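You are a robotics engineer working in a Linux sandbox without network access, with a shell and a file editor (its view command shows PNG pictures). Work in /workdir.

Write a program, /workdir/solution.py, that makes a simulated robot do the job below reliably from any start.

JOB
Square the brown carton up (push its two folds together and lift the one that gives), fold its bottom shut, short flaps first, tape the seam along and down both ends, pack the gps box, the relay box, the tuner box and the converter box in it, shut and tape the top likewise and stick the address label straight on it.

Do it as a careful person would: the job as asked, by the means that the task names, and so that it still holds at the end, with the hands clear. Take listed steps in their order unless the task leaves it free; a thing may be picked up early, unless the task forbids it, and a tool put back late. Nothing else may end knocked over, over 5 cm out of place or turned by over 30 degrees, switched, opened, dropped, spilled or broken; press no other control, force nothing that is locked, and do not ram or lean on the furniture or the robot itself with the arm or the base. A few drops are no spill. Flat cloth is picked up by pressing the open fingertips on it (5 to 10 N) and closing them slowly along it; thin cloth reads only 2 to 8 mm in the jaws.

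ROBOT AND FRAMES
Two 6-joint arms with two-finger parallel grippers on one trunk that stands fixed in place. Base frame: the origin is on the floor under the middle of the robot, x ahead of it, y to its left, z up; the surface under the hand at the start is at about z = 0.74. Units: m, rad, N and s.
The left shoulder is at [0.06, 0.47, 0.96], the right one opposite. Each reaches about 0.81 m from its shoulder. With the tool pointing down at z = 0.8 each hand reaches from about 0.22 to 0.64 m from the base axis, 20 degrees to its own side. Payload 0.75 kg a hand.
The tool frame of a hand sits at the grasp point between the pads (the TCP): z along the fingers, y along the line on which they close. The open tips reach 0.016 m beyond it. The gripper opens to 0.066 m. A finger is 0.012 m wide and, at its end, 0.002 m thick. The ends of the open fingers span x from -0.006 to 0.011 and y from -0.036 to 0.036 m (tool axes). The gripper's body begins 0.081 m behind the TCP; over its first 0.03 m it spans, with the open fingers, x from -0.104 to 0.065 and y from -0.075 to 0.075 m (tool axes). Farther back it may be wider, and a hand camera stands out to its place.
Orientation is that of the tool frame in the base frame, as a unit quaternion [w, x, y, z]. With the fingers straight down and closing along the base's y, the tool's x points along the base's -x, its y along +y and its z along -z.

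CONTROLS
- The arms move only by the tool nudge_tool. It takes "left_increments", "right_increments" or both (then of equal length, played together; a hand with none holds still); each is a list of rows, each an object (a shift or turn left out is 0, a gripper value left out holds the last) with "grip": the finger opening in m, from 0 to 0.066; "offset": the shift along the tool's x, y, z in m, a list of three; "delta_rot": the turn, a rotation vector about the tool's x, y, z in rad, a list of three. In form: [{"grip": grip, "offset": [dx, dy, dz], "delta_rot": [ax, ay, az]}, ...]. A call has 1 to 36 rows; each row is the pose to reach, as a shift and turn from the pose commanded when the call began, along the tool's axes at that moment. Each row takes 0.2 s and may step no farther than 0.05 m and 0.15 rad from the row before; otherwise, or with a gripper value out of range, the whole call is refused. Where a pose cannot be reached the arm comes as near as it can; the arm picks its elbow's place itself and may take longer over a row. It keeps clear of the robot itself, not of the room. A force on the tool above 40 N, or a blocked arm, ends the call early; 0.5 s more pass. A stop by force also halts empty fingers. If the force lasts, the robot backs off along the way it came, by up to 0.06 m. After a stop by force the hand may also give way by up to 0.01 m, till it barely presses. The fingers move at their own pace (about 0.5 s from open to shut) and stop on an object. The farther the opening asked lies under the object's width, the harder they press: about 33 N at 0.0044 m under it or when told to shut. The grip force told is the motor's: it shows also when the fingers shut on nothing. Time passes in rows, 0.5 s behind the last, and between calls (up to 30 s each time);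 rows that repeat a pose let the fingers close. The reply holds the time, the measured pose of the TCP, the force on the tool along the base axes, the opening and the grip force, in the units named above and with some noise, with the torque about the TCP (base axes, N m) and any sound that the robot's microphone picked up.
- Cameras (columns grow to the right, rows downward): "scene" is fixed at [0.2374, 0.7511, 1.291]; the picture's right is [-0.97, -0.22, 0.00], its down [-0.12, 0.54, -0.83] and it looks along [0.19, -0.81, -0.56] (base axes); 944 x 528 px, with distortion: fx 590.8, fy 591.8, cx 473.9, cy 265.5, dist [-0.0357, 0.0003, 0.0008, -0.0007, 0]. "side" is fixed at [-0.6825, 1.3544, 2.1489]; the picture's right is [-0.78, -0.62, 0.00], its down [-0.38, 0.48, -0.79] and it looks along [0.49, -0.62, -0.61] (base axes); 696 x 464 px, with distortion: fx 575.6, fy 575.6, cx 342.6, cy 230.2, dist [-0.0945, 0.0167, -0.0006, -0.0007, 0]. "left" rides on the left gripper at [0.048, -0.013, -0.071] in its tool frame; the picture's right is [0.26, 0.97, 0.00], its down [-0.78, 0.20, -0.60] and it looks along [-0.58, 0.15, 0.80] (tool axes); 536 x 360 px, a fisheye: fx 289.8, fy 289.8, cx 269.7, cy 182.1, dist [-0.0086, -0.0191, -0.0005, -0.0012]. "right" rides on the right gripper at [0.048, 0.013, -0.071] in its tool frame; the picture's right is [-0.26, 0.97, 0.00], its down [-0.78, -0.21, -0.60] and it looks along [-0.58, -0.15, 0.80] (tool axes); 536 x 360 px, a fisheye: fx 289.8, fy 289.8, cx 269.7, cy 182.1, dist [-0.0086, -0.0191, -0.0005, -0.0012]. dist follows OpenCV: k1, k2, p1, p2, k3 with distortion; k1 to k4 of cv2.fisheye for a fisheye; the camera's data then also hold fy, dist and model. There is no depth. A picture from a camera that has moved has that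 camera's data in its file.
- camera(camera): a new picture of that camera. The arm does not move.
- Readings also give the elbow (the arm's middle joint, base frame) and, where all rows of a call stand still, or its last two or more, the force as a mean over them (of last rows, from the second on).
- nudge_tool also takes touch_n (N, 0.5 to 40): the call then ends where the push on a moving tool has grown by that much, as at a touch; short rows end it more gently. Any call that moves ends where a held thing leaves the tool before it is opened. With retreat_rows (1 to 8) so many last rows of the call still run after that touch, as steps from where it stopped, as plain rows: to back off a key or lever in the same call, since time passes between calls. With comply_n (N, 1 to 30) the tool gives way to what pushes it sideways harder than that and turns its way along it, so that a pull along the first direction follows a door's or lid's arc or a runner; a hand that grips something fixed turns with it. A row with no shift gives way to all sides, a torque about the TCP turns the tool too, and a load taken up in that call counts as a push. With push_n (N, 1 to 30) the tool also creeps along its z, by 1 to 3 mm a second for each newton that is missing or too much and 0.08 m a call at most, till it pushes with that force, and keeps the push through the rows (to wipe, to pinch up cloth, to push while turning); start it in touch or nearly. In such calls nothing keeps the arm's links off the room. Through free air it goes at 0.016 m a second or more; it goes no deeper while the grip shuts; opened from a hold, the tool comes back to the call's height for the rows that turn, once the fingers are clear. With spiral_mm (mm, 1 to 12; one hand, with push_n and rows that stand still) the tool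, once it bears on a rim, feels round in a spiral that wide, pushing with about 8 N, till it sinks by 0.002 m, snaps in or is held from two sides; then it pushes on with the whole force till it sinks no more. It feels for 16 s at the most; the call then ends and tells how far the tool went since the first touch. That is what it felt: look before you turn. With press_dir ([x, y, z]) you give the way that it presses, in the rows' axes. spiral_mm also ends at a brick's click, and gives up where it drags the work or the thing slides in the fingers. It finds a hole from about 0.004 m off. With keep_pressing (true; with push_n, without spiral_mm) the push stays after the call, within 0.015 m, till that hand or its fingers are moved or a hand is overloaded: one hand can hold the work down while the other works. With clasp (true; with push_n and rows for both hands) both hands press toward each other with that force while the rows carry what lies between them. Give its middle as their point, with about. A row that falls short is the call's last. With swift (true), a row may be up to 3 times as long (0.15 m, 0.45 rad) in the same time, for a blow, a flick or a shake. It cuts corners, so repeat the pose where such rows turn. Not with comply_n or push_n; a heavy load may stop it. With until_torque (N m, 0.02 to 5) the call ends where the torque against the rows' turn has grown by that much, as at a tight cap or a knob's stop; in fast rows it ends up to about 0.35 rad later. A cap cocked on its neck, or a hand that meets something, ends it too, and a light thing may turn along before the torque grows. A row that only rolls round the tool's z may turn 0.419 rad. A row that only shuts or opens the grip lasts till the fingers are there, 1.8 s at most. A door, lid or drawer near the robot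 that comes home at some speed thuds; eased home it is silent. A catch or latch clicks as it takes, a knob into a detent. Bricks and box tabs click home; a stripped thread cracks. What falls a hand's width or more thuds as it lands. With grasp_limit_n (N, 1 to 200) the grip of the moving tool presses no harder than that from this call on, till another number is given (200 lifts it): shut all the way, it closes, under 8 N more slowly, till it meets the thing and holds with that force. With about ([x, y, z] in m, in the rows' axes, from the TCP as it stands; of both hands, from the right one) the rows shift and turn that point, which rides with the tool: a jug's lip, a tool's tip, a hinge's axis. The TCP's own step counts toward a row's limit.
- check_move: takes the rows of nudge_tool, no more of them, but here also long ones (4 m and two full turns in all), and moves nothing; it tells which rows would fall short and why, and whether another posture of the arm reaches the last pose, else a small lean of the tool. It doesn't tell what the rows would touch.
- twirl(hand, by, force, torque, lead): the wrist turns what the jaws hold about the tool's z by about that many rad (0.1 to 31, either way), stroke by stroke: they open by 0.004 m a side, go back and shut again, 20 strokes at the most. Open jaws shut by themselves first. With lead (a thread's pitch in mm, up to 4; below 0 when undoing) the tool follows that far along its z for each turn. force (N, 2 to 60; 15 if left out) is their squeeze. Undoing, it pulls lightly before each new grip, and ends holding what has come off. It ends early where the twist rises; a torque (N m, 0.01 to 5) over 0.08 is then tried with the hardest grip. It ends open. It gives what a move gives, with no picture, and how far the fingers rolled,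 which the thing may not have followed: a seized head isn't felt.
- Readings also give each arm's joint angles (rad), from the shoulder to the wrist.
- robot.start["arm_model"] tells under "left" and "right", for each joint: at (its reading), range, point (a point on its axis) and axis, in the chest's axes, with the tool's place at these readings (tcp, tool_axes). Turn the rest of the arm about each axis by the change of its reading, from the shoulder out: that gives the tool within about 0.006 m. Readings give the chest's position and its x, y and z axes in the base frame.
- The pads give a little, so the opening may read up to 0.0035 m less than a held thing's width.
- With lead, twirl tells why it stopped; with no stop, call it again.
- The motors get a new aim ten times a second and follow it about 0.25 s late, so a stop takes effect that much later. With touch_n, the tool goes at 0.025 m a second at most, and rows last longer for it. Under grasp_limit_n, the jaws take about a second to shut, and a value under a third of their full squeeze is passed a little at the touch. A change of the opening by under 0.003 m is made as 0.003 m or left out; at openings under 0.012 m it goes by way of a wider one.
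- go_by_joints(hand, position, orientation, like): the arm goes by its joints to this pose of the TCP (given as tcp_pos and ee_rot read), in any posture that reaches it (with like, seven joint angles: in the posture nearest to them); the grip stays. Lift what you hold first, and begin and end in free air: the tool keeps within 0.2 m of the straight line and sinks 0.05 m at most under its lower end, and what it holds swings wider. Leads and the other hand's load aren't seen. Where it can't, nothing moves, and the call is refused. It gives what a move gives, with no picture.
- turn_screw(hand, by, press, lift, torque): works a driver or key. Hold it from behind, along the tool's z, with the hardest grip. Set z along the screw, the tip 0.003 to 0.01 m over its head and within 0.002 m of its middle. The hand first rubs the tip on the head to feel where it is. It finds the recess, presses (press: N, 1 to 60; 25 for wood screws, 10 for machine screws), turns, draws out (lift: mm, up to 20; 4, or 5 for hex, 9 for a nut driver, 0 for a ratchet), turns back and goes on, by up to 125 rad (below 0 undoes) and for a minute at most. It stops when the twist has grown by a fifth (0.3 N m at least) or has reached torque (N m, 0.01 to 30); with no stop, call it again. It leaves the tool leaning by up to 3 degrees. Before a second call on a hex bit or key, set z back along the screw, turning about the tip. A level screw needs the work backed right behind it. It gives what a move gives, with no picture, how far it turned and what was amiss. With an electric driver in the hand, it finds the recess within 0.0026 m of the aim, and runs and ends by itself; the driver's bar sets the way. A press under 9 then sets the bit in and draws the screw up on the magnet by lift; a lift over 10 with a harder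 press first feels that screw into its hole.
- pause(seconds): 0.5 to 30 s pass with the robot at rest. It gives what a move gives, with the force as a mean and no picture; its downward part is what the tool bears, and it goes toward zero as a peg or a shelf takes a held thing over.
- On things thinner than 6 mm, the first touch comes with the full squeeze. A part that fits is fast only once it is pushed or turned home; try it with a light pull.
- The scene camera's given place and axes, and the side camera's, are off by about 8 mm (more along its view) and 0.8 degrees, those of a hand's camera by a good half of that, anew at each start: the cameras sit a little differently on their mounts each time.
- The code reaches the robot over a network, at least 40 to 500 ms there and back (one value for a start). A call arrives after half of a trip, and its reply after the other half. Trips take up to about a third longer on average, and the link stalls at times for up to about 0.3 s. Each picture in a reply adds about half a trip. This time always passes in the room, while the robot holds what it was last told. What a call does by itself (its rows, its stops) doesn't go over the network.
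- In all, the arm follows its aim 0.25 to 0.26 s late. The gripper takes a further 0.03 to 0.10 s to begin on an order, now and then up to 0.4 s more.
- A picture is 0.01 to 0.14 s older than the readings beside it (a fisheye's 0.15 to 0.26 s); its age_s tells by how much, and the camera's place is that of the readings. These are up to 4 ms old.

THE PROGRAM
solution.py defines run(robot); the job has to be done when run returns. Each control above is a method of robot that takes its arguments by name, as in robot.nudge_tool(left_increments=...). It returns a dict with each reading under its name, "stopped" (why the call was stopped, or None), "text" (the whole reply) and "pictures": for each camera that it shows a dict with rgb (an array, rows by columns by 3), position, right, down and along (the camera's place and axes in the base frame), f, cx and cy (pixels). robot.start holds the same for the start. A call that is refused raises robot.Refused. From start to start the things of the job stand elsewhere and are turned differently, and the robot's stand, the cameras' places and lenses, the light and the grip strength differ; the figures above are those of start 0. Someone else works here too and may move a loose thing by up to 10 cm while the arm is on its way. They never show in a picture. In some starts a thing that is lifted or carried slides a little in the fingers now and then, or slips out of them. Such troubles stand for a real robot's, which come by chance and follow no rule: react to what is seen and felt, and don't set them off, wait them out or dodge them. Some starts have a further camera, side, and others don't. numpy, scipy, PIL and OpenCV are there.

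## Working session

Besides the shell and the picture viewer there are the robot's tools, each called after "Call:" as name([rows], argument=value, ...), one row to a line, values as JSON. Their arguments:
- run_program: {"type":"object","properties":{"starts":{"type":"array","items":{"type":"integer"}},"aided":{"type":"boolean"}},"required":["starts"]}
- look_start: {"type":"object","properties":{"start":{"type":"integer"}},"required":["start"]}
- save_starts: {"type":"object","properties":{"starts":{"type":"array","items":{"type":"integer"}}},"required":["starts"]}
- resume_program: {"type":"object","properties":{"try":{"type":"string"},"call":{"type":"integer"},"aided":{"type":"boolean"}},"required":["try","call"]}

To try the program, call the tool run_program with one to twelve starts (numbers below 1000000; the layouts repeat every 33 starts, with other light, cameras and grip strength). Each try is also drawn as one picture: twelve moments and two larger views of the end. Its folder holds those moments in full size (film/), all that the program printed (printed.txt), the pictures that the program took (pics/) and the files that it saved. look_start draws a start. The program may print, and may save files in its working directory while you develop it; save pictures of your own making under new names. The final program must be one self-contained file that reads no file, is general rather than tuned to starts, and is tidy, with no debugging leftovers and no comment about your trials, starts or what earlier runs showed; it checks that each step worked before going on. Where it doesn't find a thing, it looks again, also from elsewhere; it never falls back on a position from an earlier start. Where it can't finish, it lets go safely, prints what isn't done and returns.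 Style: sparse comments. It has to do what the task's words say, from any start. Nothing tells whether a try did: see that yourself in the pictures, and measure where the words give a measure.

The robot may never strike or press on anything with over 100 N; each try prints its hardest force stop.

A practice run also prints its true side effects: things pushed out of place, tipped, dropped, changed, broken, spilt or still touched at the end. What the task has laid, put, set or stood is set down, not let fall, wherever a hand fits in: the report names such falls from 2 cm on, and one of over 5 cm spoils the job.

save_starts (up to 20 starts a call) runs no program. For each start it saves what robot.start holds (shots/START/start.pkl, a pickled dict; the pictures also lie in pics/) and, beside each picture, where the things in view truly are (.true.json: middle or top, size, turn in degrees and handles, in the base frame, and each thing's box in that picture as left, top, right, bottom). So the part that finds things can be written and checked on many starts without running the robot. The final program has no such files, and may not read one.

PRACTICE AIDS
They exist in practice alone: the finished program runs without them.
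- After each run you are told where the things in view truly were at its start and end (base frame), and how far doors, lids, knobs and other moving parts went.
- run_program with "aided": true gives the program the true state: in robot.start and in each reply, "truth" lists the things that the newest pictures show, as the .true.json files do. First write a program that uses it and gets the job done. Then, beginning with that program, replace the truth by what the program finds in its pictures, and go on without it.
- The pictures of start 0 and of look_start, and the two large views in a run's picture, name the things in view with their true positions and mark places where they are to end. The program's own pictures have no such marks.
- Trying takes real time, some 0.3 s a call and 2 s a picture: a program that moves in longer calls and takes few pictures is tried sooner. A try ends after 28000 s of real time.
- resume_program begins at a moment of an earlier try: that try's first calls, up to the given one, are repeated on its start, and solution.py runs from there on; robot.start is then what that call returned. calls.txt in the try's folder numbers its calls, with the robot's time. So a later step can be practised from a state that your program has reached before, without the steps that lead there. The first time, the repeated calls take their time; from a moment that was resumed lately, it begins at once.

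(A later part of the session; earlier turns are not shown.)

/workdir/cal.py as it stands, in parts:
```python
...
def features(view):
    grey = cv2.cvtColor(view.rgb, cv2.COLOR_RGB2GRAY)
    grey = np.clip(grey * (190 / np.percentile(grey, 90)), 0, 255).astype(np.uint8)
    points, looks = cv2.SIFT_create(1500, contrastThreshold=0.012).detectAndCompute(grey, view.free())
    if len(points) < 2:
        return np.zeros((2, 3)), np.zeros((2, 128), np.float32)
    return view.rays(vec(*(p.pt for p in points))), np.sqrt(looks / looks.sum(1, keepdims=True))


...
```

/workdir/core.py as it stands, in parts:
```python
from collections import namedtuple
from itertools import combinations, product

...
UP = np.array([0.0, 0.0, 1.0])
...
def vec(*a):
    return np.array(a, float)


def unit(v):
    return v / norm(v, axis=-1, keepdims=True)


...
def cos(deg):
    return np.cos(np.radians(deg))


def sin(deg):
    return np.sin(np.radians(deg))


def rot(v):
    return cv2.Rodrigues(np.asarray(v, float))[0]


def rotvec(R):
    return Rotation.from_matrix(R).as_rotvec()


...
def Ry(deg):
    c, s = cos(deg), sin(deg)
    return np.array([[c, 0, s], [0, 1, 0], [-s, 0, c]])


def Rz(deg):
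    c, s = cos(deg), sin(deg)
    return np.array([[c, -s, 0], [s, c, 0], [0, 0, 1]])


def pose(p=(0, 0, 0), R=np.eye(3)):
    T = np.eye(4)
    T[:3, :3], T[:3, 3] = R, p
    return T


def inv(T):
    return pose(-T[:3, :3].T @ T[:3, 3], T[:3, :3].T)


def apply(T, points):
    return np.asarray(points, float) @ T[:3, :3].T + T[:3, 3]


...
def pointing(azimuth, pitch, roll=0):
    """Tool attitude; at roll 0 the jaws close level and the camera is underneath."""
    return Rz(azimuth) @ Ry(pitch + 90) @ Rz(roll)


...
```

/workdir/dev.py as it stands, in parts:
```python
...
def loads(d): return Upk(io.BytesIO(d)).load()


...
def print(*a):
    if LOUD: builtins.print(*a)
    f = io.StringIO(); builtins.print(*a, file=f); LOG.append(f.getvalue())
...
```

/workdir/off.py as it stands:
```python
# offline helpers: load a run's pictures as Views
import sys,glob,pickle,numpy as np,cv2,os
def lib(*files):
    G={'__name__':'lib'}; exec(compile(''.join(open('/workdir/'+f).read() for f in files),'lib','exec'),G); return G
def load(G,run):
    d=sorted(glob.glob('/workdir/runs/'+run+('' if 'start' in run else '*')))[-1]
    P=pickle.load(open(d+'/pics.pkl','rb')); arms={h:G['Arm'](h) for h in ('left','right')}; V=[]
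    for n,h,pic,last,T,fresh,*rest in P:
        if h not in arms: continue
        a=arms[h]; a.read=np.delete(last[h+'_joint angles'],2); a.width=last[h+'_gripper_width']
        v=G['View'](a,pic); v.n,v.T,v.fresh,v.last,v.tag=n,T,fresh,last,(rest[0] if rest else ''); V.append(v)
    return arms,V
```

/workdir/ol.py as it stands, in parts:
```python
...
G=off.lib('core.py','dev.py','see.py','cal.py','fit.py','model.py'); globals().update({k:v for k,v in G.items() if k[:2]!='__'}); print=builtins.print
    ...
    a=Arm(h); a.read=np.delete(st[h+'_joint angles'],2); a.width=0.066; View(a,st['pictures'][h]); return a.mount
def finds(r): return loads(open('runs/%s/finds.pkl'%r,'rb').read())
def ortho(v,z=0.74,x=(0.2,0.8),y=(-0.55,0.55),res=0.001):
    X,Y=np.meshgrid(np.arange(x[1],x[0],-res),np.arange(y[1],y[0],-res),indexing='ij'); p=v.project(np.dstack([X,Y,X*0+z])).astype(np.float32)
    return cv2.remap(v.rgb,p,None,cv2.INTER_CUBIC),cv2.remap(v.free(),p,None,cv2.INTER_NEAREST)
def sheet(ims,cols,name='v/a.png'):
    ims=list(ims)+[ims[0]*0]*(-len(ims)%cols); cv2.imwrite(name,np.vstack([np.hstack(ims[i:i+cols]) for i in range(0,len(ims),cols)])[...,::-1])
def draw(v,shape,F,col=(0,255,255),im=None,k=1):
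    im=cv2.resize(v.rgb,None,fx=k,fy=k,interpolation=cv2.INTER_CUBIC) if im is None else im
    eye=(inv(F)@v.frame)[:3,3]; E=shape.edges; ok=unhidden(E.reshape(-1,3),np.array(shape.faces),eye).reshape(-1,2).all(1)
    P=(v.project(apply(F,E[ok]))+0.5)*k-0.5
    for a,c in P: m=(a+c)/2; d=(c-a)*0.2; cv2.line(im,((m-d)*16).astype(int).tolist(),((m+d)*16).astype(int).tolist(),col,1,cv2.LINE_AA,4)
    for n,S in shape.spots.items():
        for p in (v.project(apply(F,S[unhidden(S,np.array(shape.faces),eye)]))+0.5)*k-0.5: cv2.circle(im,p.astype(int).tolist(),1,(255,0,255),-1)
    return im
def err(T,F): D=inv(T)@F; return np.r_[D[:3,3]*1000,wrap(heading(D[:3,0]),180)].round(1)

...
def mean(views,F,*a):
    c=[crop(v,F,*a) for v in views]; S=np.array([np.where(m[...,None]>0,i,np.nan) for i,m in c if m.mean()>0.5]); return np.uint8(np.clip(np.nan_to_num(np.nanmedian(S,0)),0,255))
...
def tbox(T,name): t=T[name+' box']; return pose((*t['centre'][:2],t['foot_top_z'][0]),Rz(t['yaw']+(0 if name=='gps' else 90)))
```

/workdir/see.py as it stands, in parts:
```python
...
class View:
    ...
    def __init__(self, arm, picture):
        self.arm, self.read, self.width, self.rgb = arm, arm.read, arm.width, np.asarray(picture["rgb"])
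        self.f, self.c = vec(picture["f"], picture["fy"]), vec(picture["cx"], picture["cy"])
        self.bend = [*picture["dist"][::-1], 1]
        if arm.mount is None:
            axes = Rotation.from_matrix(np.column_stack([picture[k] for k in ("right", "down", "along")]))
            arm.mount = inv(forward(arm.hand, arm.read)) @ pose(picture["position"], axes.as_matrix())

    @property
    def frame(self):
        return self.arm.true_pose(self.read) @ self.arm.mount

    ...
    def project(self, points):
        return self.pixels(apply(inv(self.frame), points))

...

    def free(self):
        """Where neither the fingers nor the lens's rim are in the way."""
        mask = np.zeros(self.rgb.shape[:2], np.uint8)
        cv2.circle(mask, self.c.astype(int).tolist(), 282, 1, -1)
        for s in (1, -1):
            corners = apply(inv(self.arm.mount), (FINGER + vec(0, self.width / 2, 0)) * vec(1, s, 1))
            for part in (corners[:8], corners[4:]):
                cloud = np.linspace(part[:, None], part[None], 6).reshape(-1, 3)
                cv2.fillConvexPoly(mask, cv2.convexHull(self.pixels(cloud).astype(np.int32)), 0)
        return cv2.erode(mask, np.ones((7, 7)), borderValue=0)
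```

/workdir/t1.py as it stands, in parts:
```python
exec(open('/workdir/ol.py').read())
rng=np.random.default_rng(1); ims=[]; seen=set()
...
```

View /workdir/v/a.png

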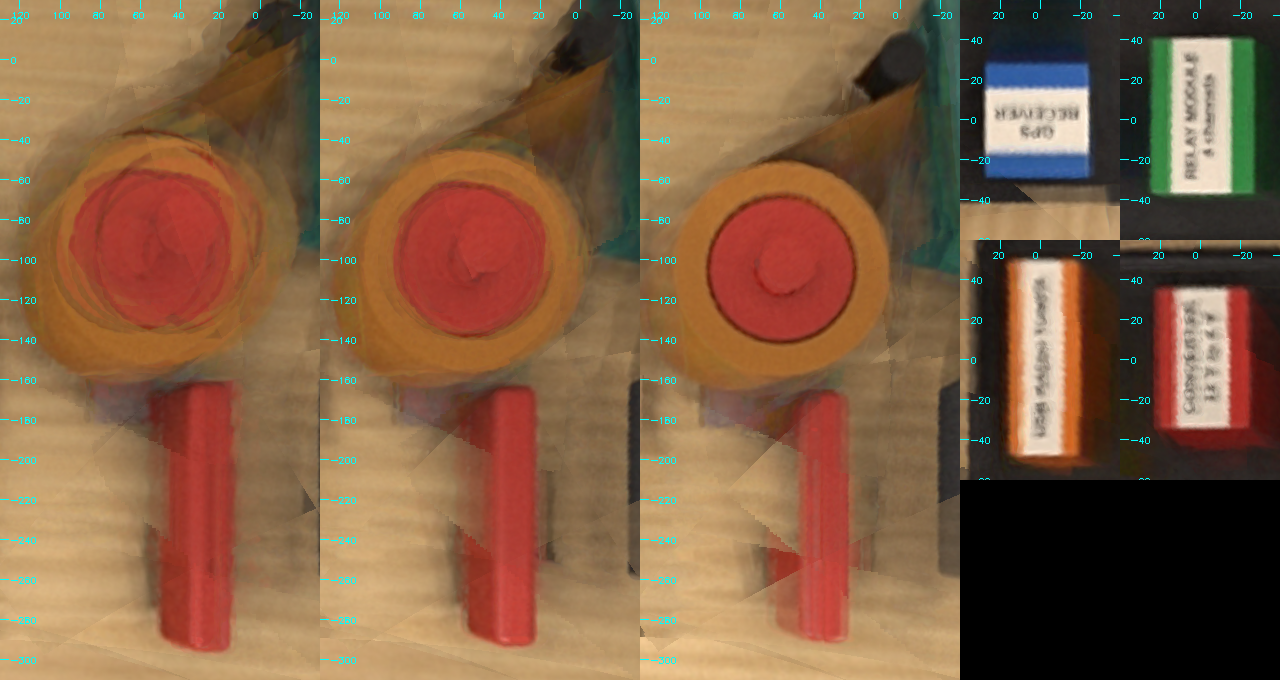

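```bash
cd /workdir && cat > fit.py <<'E'


# ----------------------------------------------------------- fitting shapes

# Brightness and two colour ratios; card differs from wood mostly in red against green.
MIX = np.float32([[0.3, 3.5, 0], [0.6, -3.5, 1], [0.1, 0, -1]])
# Where each colour lies in log(red / green) and log(green / blue), and how widely.
HUES = {"red": (1.05, 0.13, 0.25, 0.2), "orange": (0.5, 0.85, 0.17, 0.22), "green": (-0.8, 0.55, 0.3, 0.2),
        "blue": (-0.6, -0.55, 0.3, 0.2), "white": (0.03, 0.05, 0.1, 0.12), "brown": (0.24, 0.38, 0.15, 0.15),
        "black": (0, 0, 0.3, 0.3)}
LIGHT = {"white": (0.65, 9), "black": (0, 0.35)}

# edges: pairs of points; faces: parallelograms that hide what is behind them; spots: points for each colour.
Shape = namedtuple("Shape", "edges faces spots", defaults=((), {}))
Fit = namedtuple("Fit", "pose form score support")


def blurred(image, sigma):
    return cv2.GaussianBlur(image, (0, 0), sigma)


def levelled(view):
    rgb = view.rgb.astype(np.float32)
    return rgb / np.percentile(rgb[view.free > 0].max(1), 90)


def paint(view, name):
    """Per pixel, how near that colour it is."""
    rgb, hue, (dim, bright) = blurred(levelled(view), 0.7), np.float32(HUES[name]), LIGHT.get(name, (0.12, 9))
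    apart, light = (((-np.diff(np.log(rgb + 0.03)) - hue[:2]) / hue[2:]) ** 2).sum(2), rgb.max(2)
    return np.exp(-0.15 * apart ** 2) * (light > dim) * (light < bright) * view.free


def lines(view):
    """Per pixel, how clearly an edge or a crease runs there, as a vector at twice its angle."""
    mixed = np.log(blurred(levelled(view), 1.1) + 0.06) @ MIX
    x, y, xx, xy, yy = (cv2.Sobel(mixed, -1, *order, scale=1 / (8 if sum(order) == 1 else 3.2))
                        for order in ((1, 0), (0, 1), (2, 0), (1, 1), (0, 2)))
    line = np.dstack([(y * y - x * x + yy * yy - xx * xx).sum(2), -2 * (x * y + xy * (xx + yy)).sum(2)])
    energy = (x * x + y * y + xx * xx + 2 * xy * xy + yy * yy).sum(2)
    line = blurred(line, 0.8) / (blurred(energy, 2.5) + 2 * np.median(energy[view.free > 0]))[..., None]
    return (line - blurred(line, 7)) * view.free[..., None]


def unhidden(points, faces, eye):
    if not len(faces):
        return np.ones(len(points), bool)
    corner, u, v = faces[:, 0], faces[:, 1] - faces[:, 0], faces[:, 3] - faces[:, 0]
    axes = np.linalg.inv(np.stack([u, v, unit(np.cross(u, v))], 2))
    p, e = np.einsum("fij,nfj->nfi", axes, points[:, None] - corner), np.einsum("fij,fj->fi", axes, eye - corner)
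    hit = p + (e - p) * (p[..., 2:] / (p[..., 2:] - e[:, 2:] + 1e-12))
    return ~((p[..., 2] * np.sign(e[:, 2]) < -0.002) & (np.abs(hit[..., :2] - 0.5) < 0.5).all(2)).any(1)


def points_of(shape):
    return np.vstack([shape.edges.reshape(-1, 3), *shape.spots.values()])


def sample(image, pixels):
    return cv2.remap(np.asarray(image, np.float32), np.ascontiguousarray(pixels, np.float32), None, cv2.INTER_LINEAR)


class Match:
    """Rates small changes of a shape's pose and form by how well the pictures bear them out."""

    def __init__(self, clues, build, F, form, blur):
        self.F, self.form, shape = F, np.array(form, float), build(*form)
        points, ends = points_of(shape), 2 * len(shape.edges)
        self.middle = points.mean(0)
        self.points = np.float32(points - self.middle)
        modes = [points_of(build(*(self.form + d))) - points for d in 1e-4 * np.eye(len(form))]
        self.modes = np.float32(modes).reshape(len(form), *points.shape) * 1e4
        self.lever = np.sqrt([1, 1, 1, *((np.cross(np.eye(3)[:, None], self.points) ** 2).sum(2).mean(1)),
                              *(self.modes ** 2).sum(2).max(1)])
        kinds = np.repeat(np.arange(len(shape.spots) + 1), [ends, *map(len, shape.spots.values())])
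        self.views = []
        for view, maps in clues:
            camera = inv(view.frame) @ F
            seen = unhidden(points, np.array(shape.faces), inv(camera)[:3, 3])
            seen[:ends] = np.repeat(seen[:ends].reshape(-1, 2).all(1), 2)
            maps = [blurred(image, blur) for image in maps]
            maps[0] *= max(1, blur / 2)
            self.views.append((view, np.float32(camera @ pose(self.middle)), seen, kinds[seen], maps))

    def changed(self, x):
        return self.F @ pose(self.middle + x[:3], rot(x[3:6])) @ pose(-self.middle), self.form + x[6:]

    def rate(self, X):
        """For each row of changes: the score, and the highest that is to be had in these views."""
        score, most, X = np.zeros(len(X)), np.ones(len(X)), np.float32(X)
        turns = np.float32(Rotation.from_rotvec(X[:, 3:6]).as_matrix()).transpose(0, 2, 1)
        for view, camera, seen, kinds, maps in self.views:
            points = (self.points[seen] + np.tensordot(X[:, 6:], self.modes[:, seen], 1)) @ turns + X[:, None, :3]
            pixels = view.pixels(points @ camera[:3, :3].T + camera[:3, 3])
            for kind in set(kinds):
                at = pixels[:, kinds == kind]
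                if kind:
                    weight, found = 6, sample(maps[kind], at)
                else:
                    at, (u, v) = (at[:, 1::2] + at[:, ::2]) / 2, (at[:, 1::2] - at[:, ::2]).transpose(2, 0, 1)
                    weight, line = np.hypot(u, v) + 1e-6, sample(maps[0], at)
                    found = (line[..., 0] * (u * u - v * v) + line[..., 1] * 2 * u * v) / weight ** 2
                score += (weight * found).sum(1)
                most += (weight * sample(view.free, at)).sum(1)
        return score, most


def fit(views, build, F, reach, form=()):
    """Seeks the shape build(*form) within `reach` (shift, turn in rad, form) of F, from coarse to fine."""
    random, reach, shape = np.random.default_rng(0), np.array(reach, float), build(*form)
    views = sorted(views, key=lambda view: -sample(view.free, view.project(apply(F, points_of(shape)))[None]).sum())[:8]
    clues = [(view, [lines(view), *(paint(view, name) for name in shape.spots)]) for view in views]
    match = Match(clues, build, F, form, 7)
    cells = (reach * match.lever / 0.01)[[0, 1, 5]].clip(1)
    X = random.uniform(-1, 1, (50 + 4 * int(cells.prod()), len(reach))) * reach
    X[:, [2, 3, 4, *range(6, len(reach))]] *= 0.3
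    X = X[np.argsort(-np.concatenate([match.rate(X[k:k + 1000])[0] for k in range(0, len(X), 1000)]))][:400]
    X = X[(norm((X[:, None] - X) * match.lever, axis=2) + np.tri(len(X))).min(0) > 0.012]
    centre = np.zeros(len(reach))
    for blur, step, keep in ((4, 0.006, 32), (2, 0.003, 10), (1, 0.002, 4), (1, 0.0015, 1), (0.3, 0.0008, 1)):
        X = X[:keep]
        if keep == 1:
            (F, form), centre, X = match.changed(X[0]), centre - X[0], 0 * X
        match = Match(clues, build, F, form, blur)
        for shrink in (1, 1, 0.7, 0.5, 0.3):
            moves = random.normal(size=(len(X), 30 + 150 // len(X), len(reach))) * np.minimum(step / match.lever, reach / 2)
            moves[:, 0] = 0
            tried = X[:, None] + shrink * moves * random.uniform(size=moves.shape)
            score, most = (a.reshape(len(X), -1) for a in match.rate(tried.reshape(-1, len(reach))))
            rating = score - 0.03 * most - 3 * (((tried - centre) / (reach + 1e-9)) ** 2).sum(2)
            X = tried[np.arange(len(X)), rating.argmax(1)][np.argsort(-rating.max(1))]
    score, most = match.rate(X)
    return Fit(*match.changed(X[0]), score[0] - 0.15 * most[0], score[0] / most[0])
E
cat > model.py <<'E'


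# ------------------------------------------------------------------ shapes

TABLE, TOP, BOTTOM = 0.74, 0.1025, 0.1765
WALL, FLAP, CARD = 0.101, 0.075, 0.0035
DIM = [0.076, 0.111, 0, 0]


def panel(corner, u, v):
    return np.array([corner, corner + u, corner + u + v, corner + v], float)


def level(x, y, z):
    return panel(vec(-x, -y, z), vec(2 * x, 0, 0), vec(0, 2 * y, 0))


def outline(corners, pieces=11, sides=slice(None)):
    runs = np.linspace(corners, np.roll(corners, -1, 0), pieces + 1)[:, sides]
    return np.stack([runs[:-1], runs[1:]], 2).reshape(-1, 2, 3)


def dots(face, us, vs):
    return vec(*(face[0] + (face[1] - face[0]) * u + (face[3] - face[0]) * v for u, v in product(us, vs)))


def ring(centre, radius, count):
    return centre + vec(*(Rz(a)[:, 0] for a in np.arange(count) * 360 / count)) * radius


def block(x, y, low, high):
    top = level(x, y, high)
    return [top, *(panel(a, c - a, UP * (low - high)) for a, c in zip(top, np.roll(top, -1, 0)))]


def card(faces, edges):
    return Shape(np.vstack(edges), faces, {"brown": np.vstack([dots(face, (0.1, 0.9), (0.15, 0.85)) for face in faces])})


def flat_carton():
    """Its upper layer, a short wall and a long one with their flaps."""
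    walls, flaps = [], []
    for left, right, half, z, drop in ((0.11, -0.04, 0.047, 0.007, 0.005), (-0.04, -0.26, 0.0505, 0.0122, 0)):
        along = vec(0, right - left, drop)
        walls.append(panel(vec(-half, left, z), along, vec(2 * half, 0, 0)))
        flaps += [panel(vec(s * half, left - CARD, z), along + vec(0, 2 * CARD, 0), vec(s * FLAP, 0, 0)) for s in (1, -1)]
    return card(walls + flaps, [*map(outline, walls), *(outline(flap, sides=[1, 2, 3]) for flap in flaps)])


def carton(rim, shear, shorts=0, longs=0):
    """Standing, with the upper flaps at these angles. If the rim is high, it stands on its other flaps."""
    corners = level(DIM[0], DIM[1], 0)
    corners[:, 1] += shear * corners[:, 0]
    walls, flaps, foot = [], [], rim - WALL
    for k, (a, c) in enumerate(zip(corners, np.roll(corners, -1, 0))):
        along, (angle, low) = unit(c - a), ((shorts, CARD), (longs, 0))[k % 2]
        inset, width = a + along * (CARD + 0.001), c - a - along * 2 * (CARD + 0.001)
        walls.append(panel(a + UP * (foot + low), c - a, UP * (WALL + DIM[2] - 2 * low)))
        if longs < 80 or not low:
            flaps.append(panel(inset + UP * (rim + DIM[2] - low), width, (FLAP + DIM[3]) * (UP * cos(angle) + np.cross(UP, along) * sin(angle))))
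        if foot > 0.01:
            flaps.append(panel(inset + UP * (foot + low), width, -UP * FLAP))
    return card(walls + flaps, [*(outline(wall, sides=[0, 1, 2]) for wall in walls), *(outline(flap, sides=[1, 2, 3]) for flap in flaps)])


def lying(rim, shear):
    shape, T = carton(rim, -shear), pose((0, 0, 0.077), Ry(-90))
    return Shape(apply(T, shape.edges), apply(T, shape.faces), {"brown": apply(T, shape.spots["brown"])})


def strip(rim, aside):
    """The tape: along the seam, and down each end."""
    top = level(0.024, 0.112, rim + 0.002) + vec(aside, 0, 0)
    return [top, *(panel(top[k], top[k + 1] - top[k], -UP * 0.045) for k in (0, 2))]


def taped(rim, shear, aside):
    shape, tape = carton(rim, shear, 90, 90), strip(rim, aside)
    edges = shape.edges[norm(shape.edges.mean(1)[:, ::2] - vec(0, rim), axis=1) > 0.004]
    return Shape(np.vstack([edges, *(outline(part, sides=[1, 3]) for part in tape)]), shape.faces,
                 {**shape.spots, "orange": dots(tape[0], (0.15, 0.85), np.linspace(0.05, 0.95, 8))})


# For each state of the carton: its shape, the usual form of that and how far the form may differ.
LOOKS = {"flat": (flat_carton, (), ()),
         "tube": (partial(lying, BOTTOM), (0,), (0.25,)),
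         "upside down": (partial(carton, BOTTOM), (0,), (0.15,)),
         "tucked below": (partial(carton, BOTTOM), (0, 94), (0.15, 12)),
         "shut below": (partial(carton, BOTTOM, shorts=90, longs=90), (0,), (0.15,)),
         "taped below": (partial(taped, BOTTOM), (0, 0), (0.1, 0.02)),
         "on its side": (partial(lying, TOP), (0,), (0.1,)),
         "open": (partial(carton, TOP), (0,), (0.1,)),
         "tucked": (partial(carton, TOP), (0, 94), (0.1, 12)),
         "shut": (partial(carton, TOP, shorts=90, longs=90), (0,), (0.1,)),
         "taped": (partial(taped, TOP), (0, 0), (0.1, 0.02))}

Box = namedtuple("Box", "colour size")
BOXES = {"gps": Box("blue", (0.056, 0.052, 0.032)), "relay": Box("green", (0.078, 0.052, 0.026)),
         "tuner": Box("orange", (0.098, 0.036, 0.024)), "converter": Box("red", (0.07, 0.046, 0.036))}


def box_shape(name):
    """A white label runs over the top between two coloured bands; on the gps box it runs crosswise."""
    colour, (length, width, height) = BOXES[name]
    faces = block(length / 2, width / 2, 0, height)
    top = np.roll(faces[0], name == "gps", 0)
    label = dots(top, (0, 1), (0.2, 0.8))[[0, 2, 3, 1]]
    along = np.linspace(0.1, 0.9, 5)
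    return Shape(np.vstack([outline(top, 6), outline(label, 6, [0, 2]), *(outline(face, 3, [1, 2]) for face in faces[1:])]), faces,
                 {colour: dots(top, along, (0.1, 0.9)), "white": dots(top, along, (0.26, 0.74))})


def gun_shape():
    """In a frame whose origin is the roller, whose x runs from the handle forward and whose z is the roll's axis."""
    hub, handle = vec(-0.1045, 0.0595, 0.025), np.array(block(0.061, 0.011, -0.014, 0.014)) + vec(-0.23, 0.033, 0)
    edges = [outline(ring(hub, radius, 24), 1) for radius in (0.0365, 0.054)] + [outline(handle[0], 8)]
    return Shape(np.vstack(edges), handle, {"red": np.vstack([ring(hub, 0.028, 8), dots(handle[0], np.linspace(0.1, 0.9, 8), [0.5])]),
                                            "orange": ring(hub, 0.046, 12)})


def label_shape():
    face = level(0.057, 0.038, 0)
    return Shape(outline(face), (), {"white": outline(face * 0.92, 4)[:, 0]})


def tray_shape():
    rim = level(0.1, 0.135, 0.014)
    return Shape(outline(rim), (), {"black": outline(rim * vec(0.94, 0.95, 1), 5)[:, 0]})
E
sed -i 's/^from itertools/from functools import partial\nfrom itertools/' core.py
python3 - <<'E'
s=open('/workdir/see.py').read()
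s=s.replace("""as_matrix())

    @property
    def frame""","""as_matrix())
        self.free = self.unblocked()

    @property
    def frame""").replace("def free(self)","def unblocked(self)")
open('/workdir/see.py','w').write(s)
s=open('/workdir/cal.py').read().replace("view.free()","view.free"); open('/workdir/cal.py','w').write(s)
s=open('/workdir/ol.py').read().replace("v.free()","v.free").replace("def finds(r): return loads(open('runs/%s/finds.pkl'%r,'rb').read())","""def finds(r):
    F=loads(open('runs/%s/finds.pkl'%r,'rb').read())
    for f in F:
        for v in f[1]:
            if not hasattr(v,'free'): v.free=v.unblocked()
    return F"""); open('/workdir/ol.py','w').write(s)
E
cat > t2.py <<'E'
exec(open('/workdir/ol.py').read())
for r in sys.argv[1:]:
    F=finds(r); g=[f for f in F if f[0]=='gun'][0]; V=g[1]; T=g[4]; t0=time.time(); o=r
    get=lambda n:[f for f in F if f[0]==n][0][3]
    jobs=[('flat',flat_carton,pose((0.43,0,TABLE)),(0.15,0.15,0.006,0,0,0.6),get('carton')[1]),('gun',gun_shape,pose((0.66,-0.4,0.769)),(0.17,0.17,0.006,0,0,0.8),g[3]),
      ('label',label_shape,pose((0.4,-0.52,0.815)),(0.15,0.13,0.006,0,0,0.7),get('label')),('tray',tray_shape,pose((0.47,0.33,TABLE)),(0.15,0.15,0.006,0,0,1.6),get('tray'))]
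    jobs+=[(n,partial(box_shape,n),pose((0.47,0.33,0.744)),(0.2,0.2,0.006,0,0,1.6),tbox(T,n)) for n in BOXES]
    for n,build,near,reach,true in jobs:
        f=fit(V,build,near,reach); o+=' | %s %d,%d,%d %.0f %.2f'%(n[:3],*err(true,f.pose).round(),f.support)
    print(o.replace('0.','.'),'%.0fs'%(time.time()-t0))
E
python3 t2.py 121_start5 121_start1 121_start2 121_start7 121_start8 124_start9 124_start6 124_start10
```

```text
121_start5 | fla 2,0,0 -0 .34 | gun 0,0,-1 0 .83 | lab 1,0,1 -0 1.03 | tra 0,4,-8 0 .89 | gps -1,3,-2 0 .82 | rel 3,0,-2 0 .81 | tun 2,0,-2 -0 .57 | con 2,0,-2 -0 .76 21s
121_start1 | fla 0,-2,4 0 .35 | gun -2,-4,2 -1 .81 | lab -3,0,4 -1 1.10 | tra -3,-3,-2 -0 .88 | gps -4,-2,3 -0 .88 | rel -2,4,3 -0 .76 | tun -2,4,3 -0 .69 | con -2,3,2 -0 .78 22s
121_start2 | fla 2,2,2 -0 .40 | gun 2,0,0 -0 .75 | lab 3,2,4 0 .93 | tra -1,2,-4 1 .90 | gps -1,0,2 1 .85 | rel 0,1,2 0 .78 | tun -1,2,1 0 .64 | con -1,2,2 1 .76 21s
121_start7 | fla 3,-2,-1 0 .37 | gun 4,1,-3 0 .82 | lab 4,-2,0 0 1.06 | tra -2,3,-10 0 .89 | gps -1,2,-2 -0 .76 | rel 4,1,-2 0 .74 | tun 0,1,-2 -0 .57 | con 2,2,-2 0 .72 21s
121_start8 | fla 0,3,2 0 .41 | gun 3,4,1 -0 .84 | lab 5,6,3 1 1.00 | tra 4,1,-7 0 .89 | gps 3,3,-1 0 .82 | rel 5,-2,0 -0 .70 | tun 2,-3,0 0 .62 | con 3,-2,0 1 .73 21s
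124_start9 | fla -6,0,-5 -0 .41 | gun -6,-2,-6 -0 .83 | lab -5,-1,-3 -0 .97 | tra -5,2,-12 -0 .87 | gps -4,2,-6 -0 .84 | rel 2,4,-7 -1 .70 | tun 1,5,-4 -1 .59 | con 3,4,-8 -0 .71 19s
124_start6 | fla -2,1,-2 0 .44 | gun 3,4,-4 0 .77 | lab 4,5,3 1 .97 | tra 1,1,-12 -0 .91 | gps 0,2,-5 -0 .83 | rel 4,0,-5 -0 .71 | tun 2,1,-4 -0 .63 | con 2,0,-5 -0 .69 19s
124_start10 | fla 1,9,-1 2 .37 | gun 8,14,-4 1 .81 | lab 12,10,-2 2 .98 | tra 3,-10,-6 2 .89 | gps 6,-10,0 1 .80 | rel 113,-2,8 1 .61 | tun -11,-3,1 2 .63 | con -8,-2,0 1 .80 20s
```

```bash
cd /workdir && python3 - <<'E'
exec(open('/workdir/ol.py').read())
F=finds('124_start10'); g=[f for f in F if f[0]=='gun'][0]; V=g[1]; T=g[4]
n='relay'; f=fit(V,partial(box_shape,n),pose((0.47,0.33,0.744)),(0.2,0.2,0.006,0,0,1.6)); f2=fit(V,partial(box_shape,n),tbox(T,n),(0.02,0.02,0.006,0,0,0.1)); print(f.score,f2.score,f2.support,err(tbox(T,n),f2.pose))
ims=[]
for k in (0,6,10,14): v=V[k]; ims+=[draw(v,box_shape(n),f.pose)]
ims+=[np.uint8(np.dstack([paint(V[10],c) for c in ('orange','green','blue')])*255),np.uint8(np.dstack([paint(V[10],c) for c in ('red','white','brown')])*255)]
sheet(ims,3)
E
```

```text
1966.4259610260451 2185.8779819021793 0.7699362245523202 [-9.4 -5.8  1.   1.8]
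```

View /workdir/v/a.png

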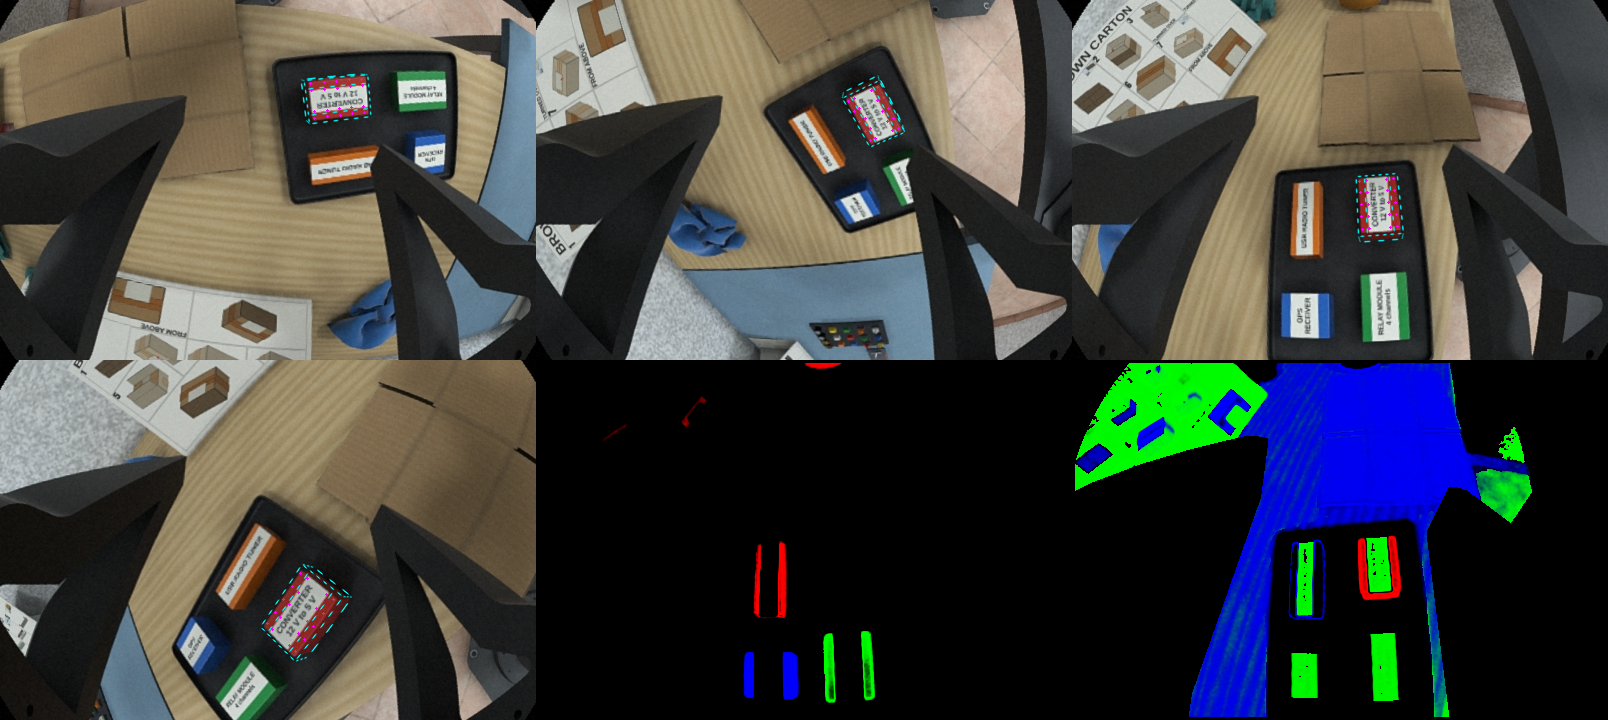

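```bash
cd /workdir && python3 - <<'E'
s=open('fit.py').read()
s=s.replace('''        """For each row of changes: the score, and the highest that is to be had in these views."""
        score, most, X = np.zeros(len(X)), np.ones(len(X)), np.float32(X)
''','''        """For the edges and each colour, and each row of changes: the score, and how much of it is in view."""
        (score, most), X = np.zeros((2, self.kinds, len(X))), np.float32(X)
''')
s=s.replace("        self.views = []\n","        self.views, self.kinds = [], len(shape.spots) + 1\n")
s=s.replace("weight, found = 6, sample","weight, found = 10, sample")
s=s.replace('''                score += (weight * found).sum(1)
                most += (weight * sample(view.free, at)).sum(1)
        return score, most
''','''                score[kind] += (weight * found).sum(1)
                most[kind] += (weight * sample(view.free, at)).sum(1)
        return score, most

    def merit(self, X):
        score, most = self.rate(X)
        return score.sum(0) - 0.05 * most[0] - 0.5 * most[1:].sum(0)
''')
s=s.replace("match.rate(X[k:k + 1000])[0]","match.merit(X[k:k + 1000])")
s=s.replace('''            score, most = (a.reshape(len(X), -1) for a in match.rate(tried.reshape(-1, len(reach))))
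            rating = score - 0.03 * most - 3 * (((tried - centre) / (reach + 1e-9)) ** 2).sum(2)
''','''            rating = match.merit(np.vstack(tried)).reshape(len(X), -1) - 3 * (((tried - centre) / (reach + 1e-9)) ** 2).sum(2)
''')
s=s.replace("return Fit(*match.changed(X[0]), score[0] - 0.15 * most[0], score[0] / most[0])","return Fit(*match.changed(X[0]), match.merit(X)[0] - 0.1 * most[0, 0], score[:, 0] / (most[:, 0] + 10))")
open('fit.py','w').write(s)
s=open('model.py').read()
s=s.replace('''    along = np.linspace(0.1, 0.9, 5)
''','').replace('''{colour: dots(top, along, (0.1, 0.9)), "white": dots(top, along, (0.26, 0.74))})''','''{colour: dots(top, np.linspace(0.1, 0.9, 12), (0.1, 0.9))})''').replace("level(0.1, 0.135, 0.014)","level(0.1, 0.135, 0.008)")
open('model.py','w').write(s)
E
cat >> ol.py <<'E'
def cartons(r):
    taped_=False
    for i,f in enumerate(finds(r)):
        if f[0]=='held': taped_=True
        if f[0]!='carton' or len(f[1])>6: continue
        s=f[3][0].replace('half shut','tucked')
        if not s.startswith('shut'): taped_=False
        yield i,(s.replace('shut','taped') if taped_ else s),f[3][1],f[1],f[4]
E
cat > t3.py <<'E'
exec(open('/workdir/ol.py').read())
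R={}
for r in sys.argv[1:]:
  for i,state,T,V,tr in cartons(r):
    if state=='flat' or len(V)<2: continue
    build,form,give=LOOKS[state]; o=fit(V,build,T,(0.015,0.015,0.008,0,0,0.05,*give),form)
    def b2(*p):
        G['DIM'][:]=p[:4]; return build(*p[4:])
    o2=fit(V,b2,o.pose,(0.005,0.005,0.002,0,0,0.02,.004,.004,.004,.004,*give),(0.076,0.111,0,0,*o.form)); G['DIM'][:]=(0.076,0.111,0,0)
    R.setdefault(state,[]).append(np.r_[err(T,o.pose),o.support[:2],o2.form[:4]*1000,o2.support[0]])
for k,v in R.items(): print('%-13s'%k,len(v),np.median(v,0).round(2),np.std(v,0)[:4].round(1),np.min(v,0)[4:6].round(2))
E
time python3 t3.py 121_start5 121_start1 121_start2 121_start7 121_start8 121_start6 122_start1 122_start6
```

```text
Traceback (most recent call last):
  File "/workdir/t3.py", line 9, in <module>
    o2=fit(V,b2,o.pose,(0.005,0.005,0.002,0,0,0.02,.004,.004,.004,.004,*give),(0.076,0.111,0,0,*o.form)); G['DIM'][:]=(0.076,0.111,0,0)
  File "lib", line 732, in fit
  File "lib", line 675, in __init__
ValueError: operands could not be broadcast together with shapes (844,3) (800,3) 

real	0m25.376s
user	0m36.109s
sys	0m0.487s
```

```bash
cd /workdir && python3 - <<'E'
s=open('model.py').read()
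s=s.replace("    edges = shape.edges[norm(shape.edges.mean(1)[:, ::2] - vec(0, rim), axis=1) > 0.004]\n","").replace("np.vstack([edges, *(outline(part","np.vstack([shape.edges, *(outline(part")
open('model.py','w').write(s)
E
time python3 t3.py 121_start5 121_start1 121_start2 121_start7 121_start8 121_start6 122_start1 122_start6
```

```text
tube          8 [  0.95  -0.3    1.55   0.15   0.36   0.97  77.17 111.91   2.9    0.42   0.39] [1.2 2.4 1.7 0.4] [0.31 0.95]
upside down   10 [  0.4    0.05   1.45  -0.1    0.34   0.92  77.87 112.37   0.82   1.83   0.42] [1.7 1.9 2.  0.5] [0.26 0.89]
tucked below  8 [ -0.05  -0.35   1.15  -0.5    0.4    0.93  77.81 112.24  -0.33   2.4    0.48] [0.8 1.9 1.7 0.7] [0.35 0.9 ]
taped below   6 [  0.05  -2.4    0.    -0.2    0.4    0.77  77.86 112.62   1.33   1.41   0.48] [1.7 1.8 1.4 0.2] [0.38 0.75]
on its side   4 [ -2.05  -2.05   2.3   -0.3    0.38   0.96  77.02 112.35   2.01   1.38   0.44] [1.2 2.8 2.1 0.2] [0.32 0.96]
open          12 [  1.65   1.2    1.45  -0.1    0.31   0.94  77.72 112.66   0.98   2.75   0.39] [1.7 2.  1.8 0.5] [0.22 0.92]
tucked        4 [  0.5    0.9    0.9    0.     0.39   0.95  78.11 112.27   0.45   2.71   0.51] [1.6 1.  1.  0.6] [0.38 0.94]
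taped         2 [ -0.8   -4.35  -1.6   -0.25   0.45   0.69  76.32 113.24   1.83   0.47   0.5 ] [0.2 0.2 0.2 0. ] [0.42 0.69]
real	0m53.486s
user	1m16.203s
sys	0m0.673s
```

```bash
cd /workdir && python3 - <<'E'
s=open('model.py').read()
s=s.replace("DIM = [0.076, 0.111, 0, 0]\n","").replace("level(DIM[0], DIM[1], 0)","level(0.0775, 0.1122, 0)").replace("WALL + DIM[2] - 2","WALL - 2").replace("rim + DIM[2] - low","rim - low").replace("(FLAP + DIM[3]) *","FLAP *")
s=s.replace("WALL, FLAP, CARD = 0.101, 0.075, 0.0035","WALL, FLAP, CARD = 0.1015, 0.077, 0.0035").replace("vec(s * FLAP, 0, 0)","vec(s * 0.075, 0, 0)").replace("rim - WALL","rim - 0.101").replace("-UP * FLAP","-UP * foot")
open('model.py','w').write(s)
E
cat > t1.py <<'E'
exec(open('/workdir/ol.py').read())
rng=np.random.default_rng(1); R={}
OTHER={'tube':'flat','upside down':'tube','tucked below':'upside down','shut below':'tucked below','taped below':'tucked below','on its side':'taped below','open':'on its side','tucked':'open','shut':'tucked','taped':'tucked','flat':'tube'}
for r in sys.argv[1:]:
  for i,state,T,V,tr in cartons(r):
    near=T@pose(vec(*rng.uniform(-.07,.07,2),0),Rz(rng.uniform(-15,15))); t0=time.time(); o=[]
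    for s in (state,OTHER[state]):
        build,form,give=LOOKS[s]; o.append(fit(V,build,near,(0.12,0.12,0.004,0,0,0.5,*give),form))
    e=err(T,o[0].pose); R.setdefault((state,len(V)),[]).append(np.r_[e,o[0].score,o[0].score-o[1].score,o[0].support[0],o[0].support[-1],o[1].support[0],time.time()-t0])
    if norm(e[:2])>10 or abs(e[3])>2.5 or o[1].score>o[0].score: print('BAD',r,i,state,len(V),e,o[0].support.round(2),round(o[0].score),round(o[1].score))
for k,v in sorted(R.items()): v=np.array(v); print('%-20s'%(k,),len(v),'mean',v.mean(0)[:4].round(1),'sd',v.std(0)[:4].round(1),'min',v.min(0)[4:8].round(2),'max',v.max(0)[8:].round(2))
E
time python3 t1.py 121_start5 121_start1 121_start2 121_start7 121_start8 121_start6 122_start1 122_start6 122_start9
```

```text
BAD 121_start5 15 flat 2 [ 2.9 -0.2  2.9  0.2] [0.31 0.91] 291 303
BAD 121_start5 19 flat 2 [ 1.  -2.   0.7  0.2] [0.31 0.92] 275 298
BAD 121_start1 15 flat 2 [ 2.5 -2.6  5.   0.2] [0.3 0.9] 275 310
BAD 121_start1 17 flat 2 [ 2.3 -3.6  4.7  0.2] [0.3  0.89] 263 294
BAD 121_start7 15 flat 2 [ 1.9 37.1  0.6  0.5] [0.26 0.9 ] 235 340
BAD 121_start7 27 shut below 1 [ 4.2 -9.3 -1.5 -0.3] [0.61 0.93] 678 419
BAD 121_start7 62 open 1 [ 6.4  5.7 -0.3 -3. ] [0.27 0.92] 299 60
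BAD 122_start1 15 flat 2 [ 3.1 -1.6  4.3  0.2] [0.33 0.9 ] 314 367
BAD 122_start1 21 flat 2 [-69.1  43.7   6.   -0.9] [0.28 0.88] 283 86
BAD 122_start9 39 flat 2 [-6.2  0.4 -1.1  0.4] [0.46 0.91] 490 494
('flat', 2)          49 mean [-2.8  2.   0.6  0.2] sd [10.4  8.2  2.9  0.5] min [ 235.11 -105.1     0.26    0.88] max [1.07 2.64]
('on its side', 2)   4 mean [ 0.1 -0.9  0.6 -0.3] sd [1.1 2.6 1.6 0.2] min [670.4  618.94   0.38   0.96] max [0.17 2.33]
('open', 1)          16 mean [ 2.8  3.9 -0.3 -1.2] sd [1.5 2.6 1.7 0.6] min [212.07  51.7    0.24   0.86] max [0.37 1.05]
('open', 2)          12 mean [ 2.7  0.9 -1.4 -0.2] sd [1.3 2.4 1.4 0.5] min [582.75 501.03   0.29   0.91] max [0.21 2.  ]
('shut', 1)          4 mean [-0.4 -2.1  1.7  0.2] sd [1.5 2.5 1.8 0.4] min [543.05 183.7    0.61   0.89] max [0.5  0.81]
('shut below', 1)    7 mean [ 2.  -3.7 -0.3  0.3] sd [2.3 2.8 1.9 0.7] min [581.19 183.37   0.51   0.88] max [0.42 1.11]
('taped', 1)         1 mean [ 1.9  0.8  0.9 -0.2] sd [0. 0. 0. 0.] min [606.34 420.27   0.49   0.93] max [0.21 1.13]
('taped', 2)         2 mean [ 1.  -3.2 -2.2 -0.3] sd [0.2 2.  0.3 0.1] min [1018.21  512.9     0.45    0.67] max [0.28 2.04]
('taped below', 2)   6 mean [ 1.2 -2.4 -0.4 -0.3] sd [1.6 1.8 1.2 0.2] min [1143.99  684.72    0.44    0.73] max [0.25 2.57]
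('tube', 2)          8 mean [2.9 0.4 0.7 0.1] sd [1.1 3.2 2.  0.5] min [728.91 639.18   0.36   0.96] max [0.16 2.41]
('tucked', 2)        4 mean [ 1.9 -1.  -1.5 -0. ] sd [1.4 1.1 1.  0.6] min [1146.14  413.63    0.46    0.93] max [0.35 2.23]
('tucked below', 2)  8 mean [ 1.2 -0.7 -0.4 -0.2] sd [1.1 2.3 1.6 0.4] min [1199.07  381.75    0.42    0.9 ] max [0.4 2.8]
('upside down', 2)   10 mean [ 1.6 -0.8 -1.3 -0.1] sd [1.5 1.8 1.5 0.4] min [844.01 755.33   0.28   0.9 ] max [0.14 2.8 ]
real	4m13.899s
user	6m44.533s
sys	0m6.296s
```

```bash
cd /workdir && cat > t4.py <<'E'
exec(open('/workdir/ol.py').read())
rng=np.random.default_rng(1); R={}; ims=[]
GRASP = pose((-0.192, 0.033, -0.005), pointing(0, 90, 180))
for r in sys.argv[1:]:
  F=finds(r); k={}
  for i,f in enumerate(F):
    if f[0] not in('gun','box','label','held') or len(f[1])>6: continue
    k[f[0]]=k.get(f[0],0)+1; key=(f[0],1-k[f[0]]%2); T=f[3]; V=f[1][-1:]
    if f[0]=='held':
        at=f[2][0]; o=fit(V,gun_shape,at@inv(GRASP),(0.015,0.006,0.015,0.05,0.12,0.06)); D=inv(at@inv(GRASP))@o.pose; E=inv(at@inv(GRASP))@at@inv(T)
        print(r,i,(D[:3,3]*1000).round(),np.degrees(rotvec(D[:3,:3])).round(),'true',(E[:3,3]*1000).round(),np.degrees(rotvec(E[:3,:3])).round(),o.support.round(2))
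        if key[1]==0 and len(ims)<6: ims.append(draw(V[0],gun_shape(),o.pose))
        continue
    build={'gun':gun_shape,'label':label_shape}.get(f[0]) or partial(box_shape,f[2][0])
    near=T@pose(vec(*rng.uniform(-.07,.07,2),0),Rz(rng.uniform(-15,15))); o=fit(V,build,near,(0.12,0.12,0.003,0,0,0.6))
    e=err(T,o.pose); R.setdefault(key,[]).append(np.r_[e,o.support[0],o.support[1:].min()])
    if norm(e[:2])>10 or abs(e[3])>3: print('BAD',r,i,key,e,o.support.round(2))
for k,v in sorted(R.items()): v=np.array(v); print('%-14s'%(k,),len(v),'mean',v.mean(0)[:4].round(1),'sd',v.std(0)[:4].round(1),'min',v.min(0)[4:].round(2))
sheet(ims,3)
E
time python3 t4.py 121_start5 121_start1 121_start2 121_start7 121_start8 121_start6 122_start1 122_start6
```

```text
121_start5 33 [  2.   3. -11.] [-6.  5.  2.] true [ 2.  1. -8.] [-0.  3.  1.] [0.82 0.65 0.08]
121_start5 35 [ 3.  2. -0.] [-5.  1.  1.] true [ 4.  1. -7.] [-0.  2.  1.] [0.77 0.71 0.72]
121_start5 83 [  0.   7. -14.] [-4.  4.  2.] true [  0.  -0. -10.] [-0.  3.  0.] [0.91 0.65 0.07]
121_start5 85 [ -1.  12. -24.] [0. 6. 3.] true [ 1.  1. -9.] [-0.  2.  1.] [0.79 0.63 0.61]
BAD 121_start1 31 ('gun', 1) [-40.1 -44.3   0.8 -28.1] [0.65 0.25 0.68]
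121_start1 33 [  0.   6. -14.] [-4.  5.  2.] true [  1.  -2. -11.] [-0.  3. -1.] [0.85 0.38 0.03]
121_start1 35 [ 3. -1. 11.] [ 0. -5. -0.] true [  1.  -2. -10.] [-0.  3. -1.] [0.47 0.55 0.52]
121_start1 83 [ 1.  6. -8.] [-5.  4.  2.] true [ 1. -2. -6.] [-0.  1. -1.] [0.89 0.43 0.05]
121_start1 85 [ 2.  6. -8.] [-3.  3.  2.] true [ 4.  1. -5.] [-0.  1. -0.] [0.71 0.43 0.5 ]
121_start7 33 [  5.   0. -11.] [-1.  3.  1.] true [ 1. -4. -9.] [-1.  3.  0.] [0.87 0.67 0.03]
121_start7 35 [  5.   1. -12.] [-1.  3.  1.] true [ 4. -3. -8.] [-0.  2.  0.] [0.8  0.71 0.6 ]
BAD 121_start7 81 ('gun', 1) [16.9 35.4 -1.2 18.4] [0.61 0.2  0.69]
121_start7 83 [  0.   7. -34.] [ 0. 10.  3.] true [ 0. -3. -9.] [-1.  3.  0.] [0.76 0.63 0.02]
121_start7 85 [  2.   5. -26.] [0. 8. 2.] true [  2.  -4. -11.] [-1.  3. -0.] [0.75 0.64 0.68]
121_start8 39 [ 7. 12.  1.] [-1. -2.  4.] true [5. 1. 4.] [-0.  0. -0.] [0.74 0.52 0.03]
121_start8 41 [ 4. -0.  6.] [-4. -1. -0.] true [3. 1. 3.] [-0.  0. -0.] [0.85 0.53 0.48]
BAD 121_start8 56 ('box', 0) [ 9.9 -1.5  4.8  0.2] [0.87 0.96]
121_start8 89 [  0.   6. -20.] [-0.  7.  3.] true [4. 0. 8.] [ 0. -1. -0.] [0.81 0.57 0.04]
121_start8 91 [3. 0. 3.] [-2. -0.  1.] true [2. 2. 5.] [ 0. -1. -0.] [0.87 0.59 0.66]
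BAD 122_start1 37 ('gun', 1) [15.4 61.7  0.  32.1] [0.58 0.2  0.71]
122_start1 39 [ 1.  5. -6.] [-6.  3.  2.] true [ 2. -3. -6.] [-0.  1. -1.] [0.93 0.37 0.03]
122_start1 41 [  1.   7. -12.] [-4.  5.  2.] true [ 4. -2. -6.] [-0.  1. -1.] [0.77 0.28 0.6 ]
122_start6 47 [ 4. -3. -9.] [ 1.  1. -0.] true [ 0. -2. -2.] [-0.  0. -1.] [0.86 0.52 0.02]
122_start6 49 [  3.  -0. -16.] [0. 4. 1.] true [ 1. -2. -3.] [-0.  0. -0.] [0.81 0.65 0.38]
('box', 0)     16 mean [0.4 0.7 5.4 0.1] sd [4.6 2.7 1.7 0.7] min [0.66 0.8 ]
('box', 1)     16 mean [ 1.4  0.9  2.8 -0.1] sd [3.1 2.  1.4 0.3] min [0.95 0.64]
('gun', 0)     11 mean [-0.8 -1.1  1.9 -0.2] sd [2.2 3.3 1.4 0.4] min [0.86 0.63]
('gun', 1)     11 mean [ 0.7  5.7 -0.4  2.3] sd [14.1 24.7  1.  13.8] min [0.58 0.2 ]
('label', 0)   1 mean [-1.5  0.   4.3 -0.1] sd [0. 0. 0. 0.] min [1.15 0.94]
('label', 1)   1 mean [-1.9  4.1  1.  -2.2] sd [0. 0. 0. 0.] min [0.73 0.93]
real	0m14.205s
user	0m14.038s
sys	0m0.336s
```

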